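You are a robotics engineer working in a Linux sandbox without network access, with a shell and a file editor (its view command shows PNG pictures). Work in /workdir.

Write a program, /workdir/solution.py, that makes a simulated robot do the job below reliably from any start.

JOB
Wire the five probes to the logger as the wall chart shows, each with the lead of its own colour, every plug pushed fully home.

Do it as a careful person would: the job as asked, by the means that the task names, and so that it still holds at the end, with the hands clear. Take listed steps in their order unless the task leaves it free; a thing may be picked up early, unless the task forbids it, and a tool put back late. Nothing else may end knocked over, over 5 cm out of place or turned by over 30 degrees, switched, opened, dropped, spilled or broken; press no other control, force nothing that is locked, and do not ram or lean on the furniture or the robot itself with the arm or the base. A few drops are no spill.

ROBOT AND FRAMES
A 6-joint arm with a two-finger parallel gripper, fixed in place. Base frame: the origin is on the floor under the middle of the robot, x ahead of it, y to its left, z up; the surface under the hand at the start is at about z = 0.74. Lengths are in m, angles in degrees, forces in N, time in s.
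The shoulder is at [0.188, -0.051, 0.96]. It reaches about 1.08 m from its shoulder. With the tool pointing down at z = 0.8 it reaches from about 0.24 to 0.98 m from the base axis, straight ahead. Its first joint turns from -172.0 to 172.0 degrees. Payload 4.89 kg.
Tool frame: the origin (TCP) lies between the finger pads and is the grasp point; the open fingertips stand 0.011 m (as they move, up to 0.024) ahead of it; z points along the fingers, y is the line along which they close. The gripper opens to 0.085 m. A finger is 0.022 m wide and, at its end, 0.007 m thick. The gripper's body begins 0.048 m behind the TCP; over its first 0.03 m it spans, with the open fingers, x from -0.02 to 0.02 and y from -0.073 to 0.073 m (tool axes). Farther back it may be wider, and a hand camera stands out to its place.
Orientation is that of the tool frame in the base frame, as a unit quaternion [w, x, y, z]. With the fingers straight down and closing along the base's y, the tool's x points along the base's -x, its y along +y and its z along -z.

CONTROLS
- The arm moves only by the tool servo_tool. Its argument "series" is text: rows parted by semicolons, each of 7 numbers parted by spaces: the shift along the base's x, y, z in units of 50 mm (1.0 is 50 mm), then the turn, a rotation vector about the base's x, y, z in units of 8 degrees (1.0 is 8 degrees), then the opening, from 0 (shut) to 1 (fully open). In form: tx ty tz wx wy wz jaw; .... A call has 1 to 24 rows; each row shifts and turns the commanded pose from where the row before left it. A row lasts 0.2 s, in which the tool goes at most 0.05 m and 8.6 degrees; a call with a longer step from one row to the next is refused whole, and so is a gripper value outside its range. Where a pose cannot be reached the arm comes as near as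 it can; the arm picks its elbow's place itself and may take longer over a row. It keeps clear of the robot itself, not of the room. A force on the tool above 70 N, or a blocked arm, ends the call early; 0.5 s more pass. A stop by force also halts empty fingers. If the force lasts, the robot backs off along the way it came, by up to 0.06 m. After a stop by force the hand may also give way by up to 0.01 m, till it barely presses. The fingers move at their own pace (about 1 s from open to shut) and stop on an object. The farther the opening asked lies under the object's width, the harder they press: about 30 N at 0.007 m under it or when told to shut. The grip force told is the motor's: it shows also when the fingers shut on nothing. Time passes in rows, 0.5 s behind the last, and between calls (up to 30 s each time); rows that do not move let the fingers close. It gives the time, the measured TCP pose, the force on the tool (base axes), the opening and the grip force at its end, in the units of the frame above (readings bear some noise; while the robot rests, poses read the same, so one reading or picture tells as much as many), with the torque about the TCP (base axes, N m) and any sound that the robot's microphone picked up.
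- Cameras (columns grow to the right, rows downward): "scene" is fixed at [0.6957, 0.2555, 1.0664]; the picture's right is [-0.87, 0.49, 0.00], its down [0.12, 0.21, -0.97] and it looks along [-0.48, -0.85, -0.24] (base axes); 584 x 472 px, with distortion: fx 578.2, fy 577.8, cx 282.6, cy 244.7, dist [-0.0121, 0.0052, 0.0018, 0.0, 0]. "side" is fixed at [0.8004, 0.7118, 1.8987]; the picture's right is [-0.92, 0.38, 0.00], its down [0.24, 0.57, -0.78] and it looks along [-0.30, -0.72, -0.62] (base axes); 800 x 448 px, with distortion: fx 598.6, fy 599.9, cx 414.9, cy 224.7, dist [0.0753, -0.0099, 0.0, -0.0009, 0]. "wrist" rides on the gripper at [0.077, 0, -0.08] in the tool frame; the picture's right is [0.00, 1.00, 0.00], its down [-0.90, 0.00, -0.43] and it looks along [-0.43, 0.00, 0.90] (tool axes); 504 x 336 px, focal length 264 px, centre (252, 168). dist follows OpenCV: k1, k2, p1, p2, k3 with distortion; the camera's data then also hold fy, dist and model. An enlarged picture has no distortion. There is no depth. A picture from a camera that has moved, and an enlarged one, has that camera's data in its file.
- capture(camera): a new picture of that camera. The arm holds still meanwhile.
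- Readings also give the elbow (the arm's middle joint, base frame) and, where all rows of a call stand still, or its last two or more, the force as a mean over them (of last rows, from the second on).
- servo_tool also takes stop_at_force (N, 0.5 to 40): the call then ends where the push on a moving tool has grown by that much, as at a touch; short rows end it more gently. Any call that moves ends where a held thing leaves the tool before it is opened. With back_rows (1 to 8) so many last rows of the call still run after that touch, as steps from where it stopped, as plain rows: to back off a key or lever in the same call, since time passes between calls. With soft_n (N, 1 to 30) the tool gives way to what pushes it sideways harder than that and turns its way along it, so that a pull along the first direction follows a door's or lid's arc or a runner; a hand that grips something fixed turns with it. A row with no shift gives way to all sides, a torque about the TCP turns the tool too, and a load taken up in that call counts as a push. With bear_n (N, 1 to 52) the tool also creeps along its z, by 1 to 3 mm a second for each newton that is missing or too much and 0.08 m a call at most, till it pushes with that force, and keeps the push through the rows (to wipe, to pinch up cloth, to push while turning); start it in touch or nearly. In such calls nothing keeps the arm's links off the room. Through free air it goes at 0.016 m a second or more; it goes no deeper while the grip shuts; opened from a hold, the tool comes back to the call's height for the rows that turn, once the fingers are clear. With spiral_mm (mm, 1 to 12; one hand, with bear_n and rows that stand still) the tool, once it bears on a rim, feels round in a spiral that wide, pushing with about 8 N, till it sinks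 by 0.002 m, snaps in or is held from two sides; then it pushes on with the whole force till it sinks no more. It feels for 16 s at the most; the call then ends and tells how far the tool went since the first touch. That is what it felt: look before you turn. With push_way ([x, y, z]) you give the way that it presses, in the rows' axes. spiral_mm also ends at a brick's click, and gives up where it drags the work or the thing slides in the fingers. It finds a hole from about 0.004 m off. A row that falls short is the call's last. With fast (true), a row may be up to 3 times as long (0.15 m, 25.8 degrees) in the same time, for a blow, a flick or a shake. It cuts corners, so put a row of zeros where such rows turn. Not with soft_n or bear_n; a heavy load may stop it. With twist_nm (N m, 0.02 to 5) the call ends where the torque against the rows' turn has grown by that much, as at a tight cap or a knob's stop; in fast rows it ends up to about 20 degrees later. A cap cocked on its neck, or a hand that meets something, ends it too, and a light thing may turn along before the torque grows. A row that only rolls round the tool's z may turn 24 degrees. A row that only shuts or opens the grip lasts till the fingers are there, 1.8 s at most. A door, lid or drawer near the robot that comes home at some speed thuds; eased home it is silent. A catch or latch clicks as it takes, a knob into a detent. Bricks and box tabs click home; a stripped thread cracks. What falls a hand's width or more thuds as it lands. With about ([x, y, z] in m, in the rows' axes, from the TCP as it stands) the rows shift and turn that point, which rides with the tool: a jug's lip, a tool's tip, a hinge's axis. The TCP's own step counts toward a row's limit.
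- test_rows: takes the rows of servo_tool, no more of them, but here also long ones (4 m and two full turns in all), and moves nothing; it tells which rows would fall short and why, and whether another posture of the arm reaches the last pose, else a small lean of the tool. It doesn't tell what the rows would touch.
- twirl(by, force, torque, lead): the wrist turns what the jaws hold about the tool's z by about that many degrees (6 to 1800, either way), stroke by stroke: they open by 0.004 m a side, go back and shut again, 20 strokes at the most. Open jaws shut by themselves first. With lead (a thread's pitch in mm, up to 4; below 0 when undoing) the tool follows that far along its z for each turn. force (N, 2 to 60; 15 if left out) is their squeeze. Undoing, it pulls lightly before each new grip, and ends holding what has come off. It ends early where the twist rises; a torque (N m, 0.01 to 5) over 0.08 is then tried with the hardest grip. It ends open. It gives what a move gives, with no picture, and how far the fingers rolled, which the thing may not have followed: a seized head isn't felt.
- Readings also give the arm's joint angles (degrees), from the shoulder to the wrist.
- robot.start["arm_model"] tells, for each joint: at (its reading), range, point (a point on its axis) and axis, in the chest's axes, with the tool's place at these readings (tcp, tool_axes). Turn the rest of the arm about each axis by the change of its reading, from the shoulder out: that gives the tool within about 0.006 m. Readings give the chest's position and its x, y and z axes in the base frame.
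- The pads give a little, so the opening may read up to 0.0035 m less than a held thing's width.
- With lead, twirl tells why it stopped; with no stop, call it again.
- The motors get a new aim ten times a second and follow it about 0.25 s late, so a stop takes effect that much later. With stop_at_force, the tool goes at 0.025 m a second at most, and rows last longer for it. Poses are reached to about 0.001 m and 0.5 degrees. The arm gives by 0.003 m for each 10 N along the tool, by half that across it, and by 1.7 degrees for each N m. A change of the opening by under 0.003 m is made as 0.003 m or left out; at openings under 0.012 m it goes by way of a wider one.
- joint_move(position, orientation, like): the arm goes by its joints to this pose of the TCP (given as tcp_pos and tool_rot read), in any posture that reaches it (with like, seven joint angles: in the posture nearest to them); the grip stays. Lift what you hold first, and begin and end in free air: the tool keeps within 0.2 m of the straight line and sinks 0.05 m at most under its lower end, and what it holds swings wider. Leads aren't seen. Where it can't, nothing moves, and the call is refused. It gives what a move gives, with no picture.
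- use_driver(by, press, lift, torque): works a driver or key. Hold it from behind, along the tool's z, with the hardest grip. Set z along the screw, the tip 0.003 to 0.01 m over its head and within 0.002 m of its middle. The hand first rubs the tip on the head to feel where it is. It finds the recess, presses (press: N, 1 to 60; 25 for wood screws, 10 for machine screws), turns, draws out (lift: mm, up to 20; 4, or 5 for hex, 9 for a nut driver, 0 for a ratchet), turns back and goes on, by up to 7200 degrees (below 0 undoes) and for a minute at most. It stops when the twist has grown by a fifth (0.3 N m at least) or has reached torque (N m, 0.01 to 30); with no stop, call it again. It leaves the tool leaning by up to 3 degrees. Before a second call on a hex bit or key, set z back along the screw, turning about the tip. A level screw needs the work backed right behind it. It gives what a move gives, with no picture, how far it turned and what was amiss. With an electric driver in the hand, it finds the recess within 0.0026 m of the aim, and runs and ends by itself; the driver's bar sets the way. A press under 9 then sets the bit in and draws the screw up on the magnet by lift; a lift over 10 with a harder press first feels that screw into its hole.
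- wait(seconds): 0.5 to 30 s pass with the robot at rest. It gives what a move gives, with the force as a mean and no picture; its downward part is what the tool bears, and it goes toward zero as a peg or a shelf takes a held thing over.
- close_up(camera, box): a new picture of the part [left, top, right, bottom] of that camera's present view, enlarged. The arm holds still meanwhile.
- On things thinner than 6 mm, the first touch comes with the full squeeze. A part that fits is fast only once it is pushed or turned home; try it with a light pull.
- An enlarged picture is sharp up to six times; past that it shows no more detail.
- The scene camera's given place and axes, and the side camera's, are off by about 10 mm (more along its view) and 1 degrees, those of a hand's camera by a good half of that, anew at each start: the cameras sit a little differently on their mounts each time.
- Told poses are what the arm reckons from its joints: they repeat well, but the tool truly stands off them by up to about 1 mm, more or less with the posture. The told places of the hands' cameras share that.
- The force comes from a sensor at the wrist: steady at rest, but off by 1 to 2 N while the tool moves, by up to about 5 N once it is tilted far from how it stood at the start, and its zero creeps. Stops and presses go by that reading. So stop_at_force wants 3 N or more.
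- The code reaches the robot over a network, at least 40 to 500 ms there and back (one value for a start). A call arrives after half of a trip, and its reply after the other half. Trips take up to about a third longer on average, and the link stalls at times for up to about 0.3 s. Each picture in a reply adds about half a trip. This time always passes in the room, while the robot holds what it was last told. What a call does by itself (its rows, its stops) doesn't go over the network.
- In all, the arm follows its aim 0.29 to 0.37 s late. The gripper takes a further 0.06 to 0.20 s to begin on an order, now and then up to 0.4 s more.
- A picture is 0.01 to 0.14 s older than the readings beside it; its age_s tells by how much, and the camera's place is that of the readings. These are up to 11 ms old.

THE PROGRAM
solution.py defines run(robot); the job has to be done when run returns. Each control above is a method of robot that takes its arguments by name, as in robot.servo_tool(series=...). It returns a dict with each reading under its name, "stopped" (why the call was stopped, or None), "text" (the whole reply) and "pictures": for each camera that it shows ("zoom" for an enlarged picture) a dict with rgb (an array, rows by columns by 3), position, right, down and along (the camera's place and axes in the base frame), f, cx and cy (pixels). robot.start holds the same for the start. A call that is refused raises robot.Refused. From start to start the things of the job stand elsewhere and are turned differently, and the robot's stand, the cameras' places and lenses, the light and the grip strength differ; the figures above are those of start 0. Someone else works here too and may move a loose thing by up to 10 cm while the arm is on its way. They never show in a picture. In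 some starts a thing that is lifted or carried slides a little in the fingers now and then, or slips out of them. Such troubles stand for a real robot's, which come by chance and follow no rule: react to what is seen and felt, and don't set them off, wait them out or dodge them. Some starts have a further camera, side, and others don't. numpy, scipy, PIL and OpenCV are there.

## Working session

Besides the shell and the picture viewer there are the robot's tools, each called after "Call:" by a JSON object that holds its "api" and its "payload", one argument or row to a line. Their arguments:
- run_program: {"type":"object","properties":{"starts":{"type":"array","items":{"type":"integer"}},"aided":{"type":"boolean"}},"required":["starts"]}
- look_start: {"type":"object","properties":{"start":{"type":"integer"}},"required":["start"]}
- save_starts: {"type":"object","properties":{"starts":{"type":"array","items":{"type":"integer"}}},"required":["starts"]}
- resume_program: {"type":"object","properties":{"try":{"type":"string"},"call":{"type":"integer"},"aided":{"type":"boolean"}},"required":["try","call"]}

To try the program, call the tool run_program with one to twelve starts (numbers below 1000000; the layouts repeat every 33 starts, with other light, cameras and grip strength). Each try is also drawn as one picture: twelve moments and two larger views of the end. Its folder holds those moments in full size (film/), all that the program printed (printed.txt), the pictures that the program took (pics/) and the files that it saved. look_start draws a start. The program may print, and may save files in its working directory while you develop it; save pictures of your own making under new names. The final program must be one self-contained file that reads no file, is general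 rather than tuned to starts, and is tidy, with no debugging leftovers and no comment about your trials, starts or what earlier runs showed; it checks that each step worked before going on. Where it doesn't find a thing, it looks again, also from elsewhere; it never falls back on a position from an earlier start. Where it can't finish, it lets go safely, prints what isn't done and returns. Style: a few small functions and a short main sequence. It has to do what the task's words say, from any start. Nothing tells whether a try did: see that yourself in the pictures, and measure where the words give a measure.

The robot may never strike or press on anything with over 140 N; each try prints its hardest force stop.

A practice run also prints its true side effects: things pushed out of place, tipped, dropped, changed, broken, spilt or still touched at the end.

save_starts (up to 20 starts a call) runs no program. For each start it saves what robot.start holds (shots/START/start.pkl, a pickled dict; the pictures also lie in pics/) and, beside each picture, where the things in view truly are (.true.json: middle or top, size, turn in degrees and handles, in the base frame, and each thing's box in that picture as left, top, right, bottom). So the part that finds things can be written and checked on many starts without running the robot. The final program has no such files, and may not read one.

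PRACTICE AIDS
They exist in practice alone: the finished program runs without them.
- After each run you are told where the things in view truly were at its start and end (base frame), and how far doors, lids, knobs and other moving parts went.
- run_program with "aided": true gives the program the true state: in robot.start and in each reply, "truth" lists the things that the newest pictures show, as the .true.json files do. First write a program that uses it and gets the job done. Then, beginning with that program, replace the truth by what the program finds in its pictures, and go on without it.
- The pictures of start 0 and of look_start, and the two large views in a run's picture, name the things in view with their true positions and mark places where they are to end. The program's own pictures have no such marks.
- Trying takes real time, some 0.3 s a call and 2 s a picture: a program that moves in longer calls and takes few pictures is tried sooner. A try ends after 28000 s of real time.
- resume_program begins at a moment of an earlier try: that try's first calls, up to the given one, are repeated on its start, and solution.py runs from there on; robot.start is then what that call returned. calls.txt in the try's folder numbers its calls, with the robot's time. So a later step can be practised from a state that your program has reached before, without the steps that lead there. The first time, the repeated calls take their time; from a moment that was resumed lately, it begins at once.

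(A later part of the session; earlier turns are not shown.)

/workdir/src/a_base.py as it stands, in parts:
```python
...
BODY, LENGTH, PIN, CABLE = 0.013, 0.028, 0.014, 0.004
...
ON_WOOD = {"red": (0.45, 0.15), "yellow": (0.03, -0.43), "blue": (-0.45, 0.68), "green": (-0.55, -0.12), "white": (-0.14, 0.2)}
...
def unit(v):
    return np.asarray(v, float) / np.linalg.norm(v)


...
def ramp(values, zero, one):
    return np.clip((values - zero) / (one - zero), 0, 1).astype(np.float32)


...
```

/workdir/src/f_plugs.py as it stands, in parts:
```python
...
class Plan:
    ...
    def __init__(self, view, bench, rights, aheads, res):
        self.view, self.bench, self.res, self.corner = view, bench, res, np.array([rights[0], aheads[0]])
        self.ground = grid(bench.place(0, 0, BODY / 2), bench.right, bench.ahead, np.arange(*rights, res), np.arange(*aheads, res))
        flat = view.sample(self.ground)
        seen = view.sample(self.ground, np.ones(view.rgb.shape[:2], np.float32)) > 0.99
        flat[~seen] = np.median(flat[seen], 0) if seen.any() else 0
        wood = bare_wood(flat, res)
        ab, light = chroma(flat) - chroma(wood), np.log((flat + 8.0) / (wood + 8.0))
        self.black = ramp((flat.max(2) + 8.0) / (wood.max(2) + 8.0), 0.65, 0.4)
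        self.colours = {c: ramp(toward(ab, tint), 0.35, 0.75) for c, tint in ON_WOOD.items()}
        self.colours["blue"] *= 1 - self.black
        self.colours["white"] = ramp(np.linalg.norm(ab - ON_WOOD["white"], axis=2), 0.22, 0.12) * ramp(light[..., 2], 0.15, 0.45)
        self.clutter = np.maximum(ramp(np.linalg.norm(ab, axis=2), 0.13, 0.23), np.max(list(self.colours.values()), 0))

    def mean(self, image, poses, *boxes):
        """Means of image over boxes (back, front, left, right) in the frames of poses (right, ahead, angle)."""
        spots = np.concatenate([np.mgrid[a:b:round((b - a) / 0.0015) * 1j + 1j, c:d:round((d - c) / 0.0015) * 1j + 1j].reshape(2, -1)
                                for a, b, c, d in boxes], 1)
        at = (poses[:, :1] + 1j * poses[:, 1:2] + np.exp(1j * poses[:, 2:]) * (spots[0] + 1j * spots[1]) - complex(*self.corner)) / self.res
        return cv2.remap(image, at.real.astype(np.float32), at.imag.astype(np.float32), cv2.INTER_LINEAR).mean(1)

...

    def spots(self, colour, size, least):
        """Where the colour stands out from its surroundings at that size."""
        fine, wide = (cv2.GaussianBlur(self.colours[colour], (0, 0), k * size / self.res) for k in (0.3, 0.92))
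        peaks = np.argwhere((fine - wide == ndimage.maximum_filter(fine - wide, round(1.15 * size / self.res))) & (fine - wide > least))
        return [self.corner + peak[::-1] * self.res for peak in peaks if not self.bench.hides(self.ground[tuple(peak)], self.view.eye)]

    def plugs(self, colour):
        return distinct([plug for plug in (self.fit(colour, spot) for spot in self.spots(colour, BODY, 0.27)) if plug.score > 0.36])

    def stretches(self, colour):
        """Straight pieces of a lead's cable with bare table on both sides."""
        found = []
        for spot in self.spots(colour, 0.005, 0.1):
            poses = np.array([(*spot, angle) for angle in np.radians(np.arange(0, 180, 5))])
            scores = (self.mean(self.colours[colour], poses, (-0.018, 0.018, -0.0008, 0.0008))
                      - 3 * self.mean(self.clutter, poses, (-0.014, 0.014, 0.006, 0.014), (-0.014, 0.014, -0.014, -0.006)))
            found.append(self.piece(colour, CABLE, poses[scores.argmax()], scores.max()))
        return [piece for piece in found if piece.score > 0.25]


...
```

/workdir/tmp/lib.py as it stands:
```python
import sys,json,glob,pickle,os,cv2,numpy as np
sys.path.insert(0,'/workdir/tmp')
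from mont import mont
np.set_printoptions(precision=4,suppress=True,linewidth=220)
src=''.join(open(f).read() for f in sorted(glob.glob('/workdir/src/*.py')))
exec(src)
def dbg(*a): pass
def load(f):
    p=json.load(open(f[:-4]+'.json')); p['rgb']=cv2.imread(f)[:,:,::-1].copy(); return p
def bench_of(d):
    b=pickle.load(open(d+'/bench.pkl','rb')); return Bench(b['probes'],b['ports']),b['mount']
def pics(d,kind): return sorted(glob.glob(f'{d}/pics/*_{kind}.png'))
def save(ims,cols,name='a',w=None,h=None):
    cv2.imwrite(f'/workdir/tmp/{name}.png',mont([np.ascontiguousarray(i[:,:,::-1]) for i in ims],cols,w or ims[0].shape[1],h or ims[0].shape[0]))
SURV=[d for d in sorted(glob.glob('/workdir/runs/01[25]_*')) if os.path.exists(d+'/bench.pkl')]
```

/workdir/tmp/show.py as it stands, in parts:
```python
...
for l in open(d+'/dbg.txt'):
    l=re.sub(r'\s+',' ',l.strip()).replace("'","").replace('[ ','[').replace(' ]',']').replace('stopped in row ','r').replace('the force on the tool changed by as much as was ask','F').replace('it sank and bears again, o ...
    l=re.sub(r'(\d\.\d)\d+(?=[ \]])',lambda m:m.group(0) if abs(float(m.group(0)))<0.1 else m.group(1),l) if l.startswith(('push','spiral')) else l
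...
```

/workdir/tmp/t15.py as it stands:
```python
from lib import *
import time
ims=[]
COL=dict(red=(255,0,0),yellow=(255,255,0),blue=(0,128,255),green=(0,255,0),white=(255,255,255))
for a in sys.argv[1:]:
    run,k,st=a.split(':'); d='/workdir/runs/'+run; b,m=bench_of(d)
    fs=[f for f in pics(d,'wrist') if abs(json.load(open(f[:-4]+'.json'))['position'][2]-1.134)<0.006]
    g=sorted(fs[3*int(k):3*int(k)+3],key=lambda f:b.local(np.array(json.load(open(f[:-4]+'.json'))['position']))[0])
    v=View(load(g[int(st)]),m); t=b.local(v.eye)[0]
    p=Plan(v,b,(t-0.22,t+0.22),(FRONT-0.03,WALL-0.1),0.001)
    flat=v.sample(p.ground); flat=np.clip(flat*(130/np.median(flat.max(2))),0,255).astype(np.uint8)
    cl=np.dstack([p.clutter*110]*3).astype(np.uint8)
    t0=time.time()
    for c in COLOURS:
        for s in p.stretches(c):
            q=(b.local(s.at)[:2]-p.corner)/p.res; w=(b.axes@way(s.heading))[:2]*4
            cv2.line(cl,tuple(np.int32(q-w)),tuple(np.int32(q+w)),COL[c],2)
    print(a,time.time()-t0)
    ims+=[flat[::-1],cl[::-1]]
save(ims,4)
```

View /workdir/tmp/a.png

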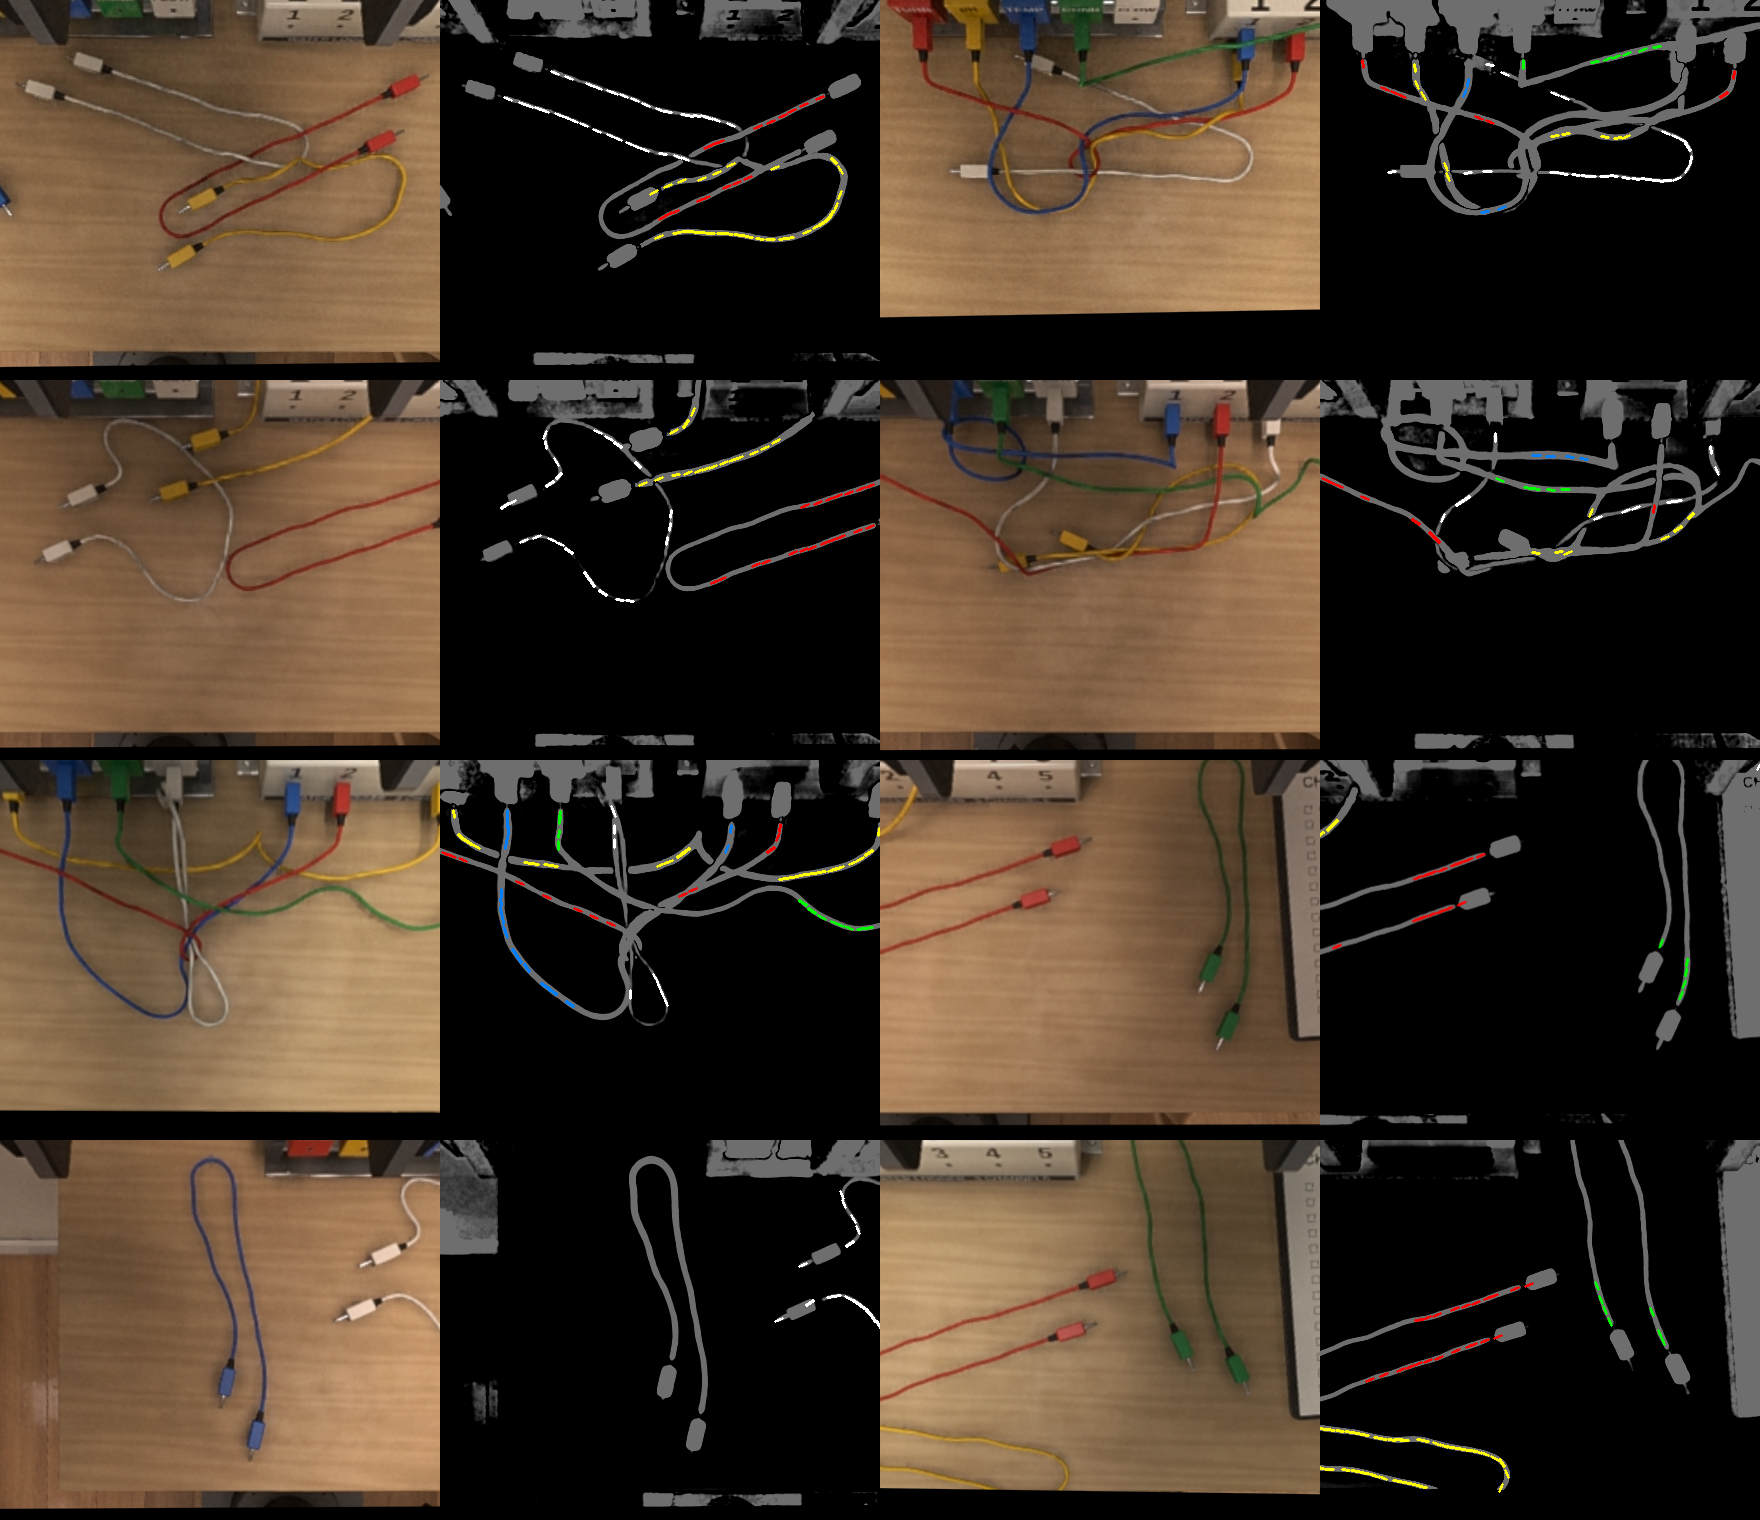

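```bash
cd /workdir && python3 - <<'E'
s=open('src/f_plugs.py').read()
s=s.replace('''        self.clutter = np.maximum(ramp(np.linalg.norm(ab, axis=2), 0.13, 0.23), np.max(list(self.colours.values()), 0))
''','''        strength = np.linalg.norm(ab, axis=2) + 1e-6
        self.clutter = np.maximum(ramp(strength, 0.13, 0.23), self.colours["white"])
        self.cables = {c: self.clutter * ramp(ab @ unit(tint) / strength, 0.8, 0.9) for c, tint in ON_WOOD.items()}
        self.cables["blue"] *= ramp(light[..., 0], -0.3, -0.5)
        self.cables["white"] = self.colours["white"]
''')
s=s.replace('''    def spots(self, colour, size, least):
        """Where the colour stands out from its surroundings at that size."""
        fine, wide = (cv2.GaussianBlur(self.colours[colour], (0, 0), k * size / self.res) for k in (0.3, 0.92))''','''    def spots(self, image, size):
        """Where a map stands out from its surroundings at that size."""
        fine, wide = (cv2.GaussianBlur(image, (0, 0), k * size / self.res) for k in (0.3, 0.92))''').replace("(fine - wide > least)","(fine - wide > 0.27)")
s=s.replace("self.spots(colour, BODY, 0.27))","self.spots(self.colours[colour], BODY))").replace("self.spots(colour, 0.005, 0.1):","self.spots(self.cables[colour], 0.006):").replace("piece.score > 0.25","piece.score > 0.45")
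s=s.replace("scores = (self.mean(self.colours[colour], poses, (-0.018","scores = (self.mean(self.cables[colour], poses, (-0.018")
open('src/f_plugs.py','w').write(s)
E
cd tmp && python3 t15.py 024_start0:0:1 024_start0:17:1 024_start21:0:1 024_start21:16:1 024_start7:14:1 024_start21:0:2 024_start21:0:0 024_start7:0:2
```

```text
024_start0:0:1 0.06369256973266602
024_start0:17:1 0.06721925735473633
024_start21:0:1 0.05404162406921387
024_start21:16:1 0.07529783248901367
024_start7:14:1 0.06691908836364746
024_start21:0:2 0.05441594123840332
024_start21:0:0 0.04703068733215332
024_start7:0:2 0.06423139572143555
```

View /workdir/tmp/a.png

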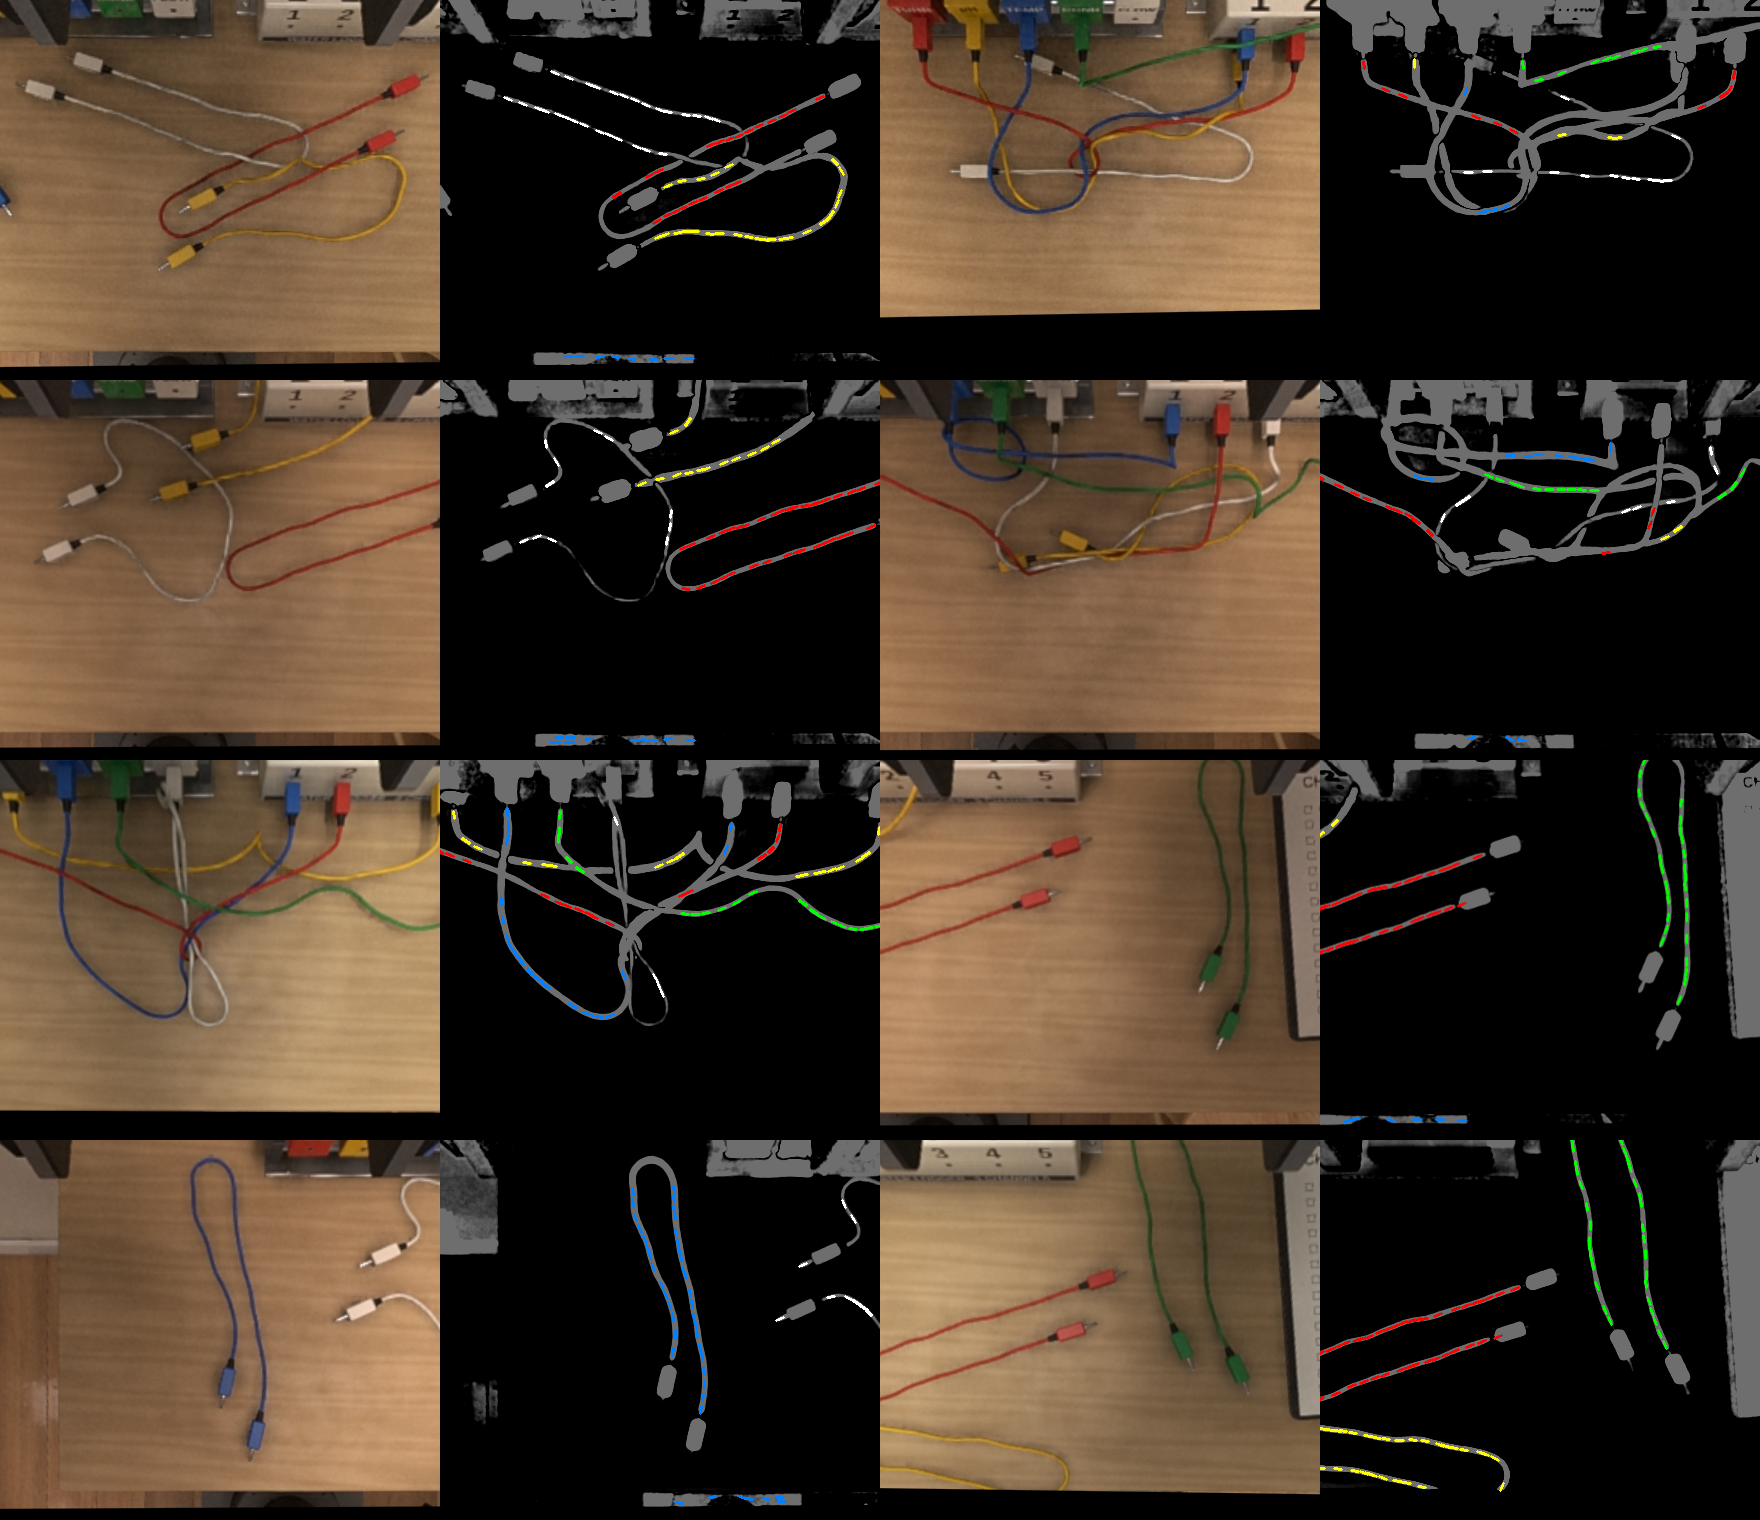

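```bash
cd /workdir && for s in 0 5 7 21; do grep -E 'spiral|push' runs/024_start$s/dbg.txt | sed 's/  */ /g; s/it sank and bears again, or is held from t/sank/' | awk '/spiral/{printf "\n%s", substr($0,1,45)} /push/{printf " |%s", $0}' | sed -E 's/([0-9]\.[0-9])[0-9]+/\1/g'; echo; done
```

```text
 spiral 4.4 [-0.5 11.1 0.1] sank Non | push True [-0.4 3.7 -0.6 ] [-0.9 -1.6 -0.2 ] -2.8
 spiral 11.2 [-1.2 -4.7 -2.6] sank N
 spiral 4.3 [-0.6 12.0 0.1] sank Non | push True [ 0.0 4.5 -0.8 ] [-0.2 -1.2 -1.6 ] -2.6
 spiral 5.9 [-0.6 12.6 0.2] sank Non | push True [ 0.0 4.6 -0.7 ] [ 0.0 -1.9 0.1 ] -4.1
 spiral 5.1 [-0.7 11.4 0.4] sank Non | push True [-0.5 3.1 -0.9 ] [-0.7 -1.9 -2.1 ] -3.3
 spiral 4.2 [-0.6 12.5 0.4] sank Non | push True [-0.2 4.4 -0.3 ] [-0.3 -0.9 -0.8 ] 7.4
 spiral 5.4 [-0.6 12.8 0.0] sank Non | push True [-0.2 4.2 -0.6 ] [-0.2 -4.3 0.6 ] -4.0
 spiral 5.5 [-0.6 9.7 0.8] sank None | push False [-0.5 -2.3 -0.4 ] [-0.4 1.9 -2. ] -2.6 | push False [-0.1 2.2 -1.4 ] [-0.0 -5.0 0.7 ] -2.6

 spiral 5.5 [ 0.2 11.4 -0.2] sank Non | push True [ 0.4 3.4 -0.8 ] [ 1.0 -3.1 0.8 ] -4.7
 spiral 4.6 [ 0.4 11.4 0.5] sank Non | push True [ 0.1 4.5 -1.4 ] [-0.4 -1.9 0.4 ] -3.0
 spiral 5.5 [ 0.3 12.0 -0.1] sank Non | push True [-0.0 4.3 -1. ] [ 0.5 -4.5 0.6 ] -4.2
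 spiral 4.6 [ 0.1 11.4 0.6] sank Non | push True [ 0.1 4.2 -1.1 ] [ 1.0 -4.4 0.5 ] -2.6
 spiral 4.4 [ 0.2 11.2 -0.0] sank No | push True [ 0.3 3.4 -0.6 ] [-0.6 -2.1 0.6 ] -2.6
 spiral 5.3 [ 0.1 11.0 0.5] sank Non | push True [-0.0 4.1 -1.4 ] [ 2.3 -4.3 3.2 ] -4.1
 spiral 4.1 [ 0.3 12.0 0.5] sank Non | push True [-0.0 4.5 -0.8 ] [ 0.3 -4.4 0.8 ] -2.6
 spiral 4.6 [ 0.3 11.8 -0.2] sank No | push True [-0.0 5.0 -0.3 ] [-0.4 -3.2 2.8 ] -3.4
 spiral 4.6 [0.1 8.9 0.8] sank None | push True [ 0.2 1.4 -1.3 ] [-0.7 -1.8 0.2 ] -2.1
 spiral 4.9 [ 0.2 12.6 -0.3] sank No | push True [-0.0 3.7 0. ] [-3.6 -3.5 2.9 ] -3.5

 spiral 4.4 [ 0.7 11.7 -0.4] sank Non | push True [ 0.4 1.9 -0.3 ] [ 0.2 6.7 -2.7 ] -2.7
 spiral 4.5 [ 0.9 10.7 -0.2] sank No | push True [0.6 1.9 0.1 ] [-0.1 -3.3 -0.2 ] -2.2
 spiral 5.3 [ 0.5 11.9 -0.4] sank Non | push False [ 0.1 -1.5 0.2 ] [ 0.3 -3.5 -1.2 ] -3.6 | push True [0.8 3.4 0. ] [-0.1 -6.0 2.6 ] -4.6
 spiral 5.3 [ 0.6 12.4 -0.9] sank No | push True [ 0.0 3.1 -0.5 ] [ 0.0 -1.5 -1.5 ] -2.7
 spiral 4.7 [ 0.8 12.2 -0.4] sank No | push True [ 0.1 2.5 -0.4 ] [ 1.0 7.2 -2.4 ] -2.5
 spiral 4.1 [ 0.9 11.2 -0.4] sank Non | push True [ 0.1 1.8 -0.1 ] [ 0.8 7.9 -3.7 ] -2.2
 spiral 5.4 [ 0.8 10.9 -0.9] sank No | push False [-0.1 -2.3 0. ] [ 2.3 -3.4 -0.7 ] -3.9 | push True [-0.2 3.4 -0.8 ] [ 2.6 -4.7 3. ] -5.0
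 spiral 4.2 [ 0.6 11.6 -0.6] sank No | push True [ 0.2 2.6 -0.5 ] [ 1.2 -3.6 -0.7 ] -2.6
 spiral 4.7 [ 1.1 11.3 -0.5] sank No | push True [ 0.2 2.3 -0.3 ] [ 0.6 -1.9 -0.2 ] -2.5

 spiral 5.4 [ 0.7 12.2 0.2 ] sank Non | push False [ 0.1 -1.2 0.2 ] [-0.6 -3.8 0.2 ] -3.7 | push True [ 0.1 4.3 -1.1 ] [-1.1 -4.3 -0.2 ] -3.2
 spiral 4.2 [ 0.9 11.6 0.3] sank Non | push True [0.4 2.7 0.2 ] [-0.2 -3.9 0. ] -2.4
 spiral 4.3 [ 0.8 11.6 0.5] sank Non | push False [ 0.0 -1.6 0.4 ] [-0.4 -4.8 2.1 ] -2.8 | push True [ 0.0 4.3 -0.9 ] [-0.2 -5.3 3. ] -3.8
 spiral 4.5 [ 0.8 12.2 0.4] sank Non | push False [ 0.0 -0.8 0.1 ] [-0.7 -4.7 2.8 ] -2.5 | push True [-0.0 4.4 -0.8 ] [-1.0 -5.0 3.2 ] -4.0
 spiral 4.4 [ 0.7 11.2 -0.0] sank No | push True [-0.4 1.9 0. ] [ 0.5 -4.3 0. ] -2.2
 spiral 4.0 [ 1.0 10.2 0.3] sank Non | push False [ 0.0 -3.2 0.3 ] [ 0.6 -4.6 2.6 ] 17.8 | push True [-0.1 2.1 -0.3 ] [ 1.1 -5.1 3.9 ] 16.9
 spiral 4.6 [ 0.7 10.1 0.3] sank Non | push False [ 0.1 -3.3 0.3 ] [-0.5 -4.0 2.3 ] -2.6 | push True [ 0.1 4.1 -1.7 ] [-0.7 -3.1 2.4 ] -4.0
 spiral 5.3 [ 0.7 10.1 0.2] sank Non | push False [ 0.5 -0.0 -0.6 ] [ 0.3 7.4 -3.9 ] -3.2 | push True [ 0.3 2.8 -1.2 ] [-0.3 -4.0 2.4 ] -4.8
 spiral 7.6 [0.7 9.9 0.6] sank None | push False [ 0.0 -3.5 0.3 ] [-0.6 -4.7 1.5 ] -1.9 | push True [ 0.1 4.6 -1.5 ] [-1.2 -3.3 3.1 ] -3.4
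```

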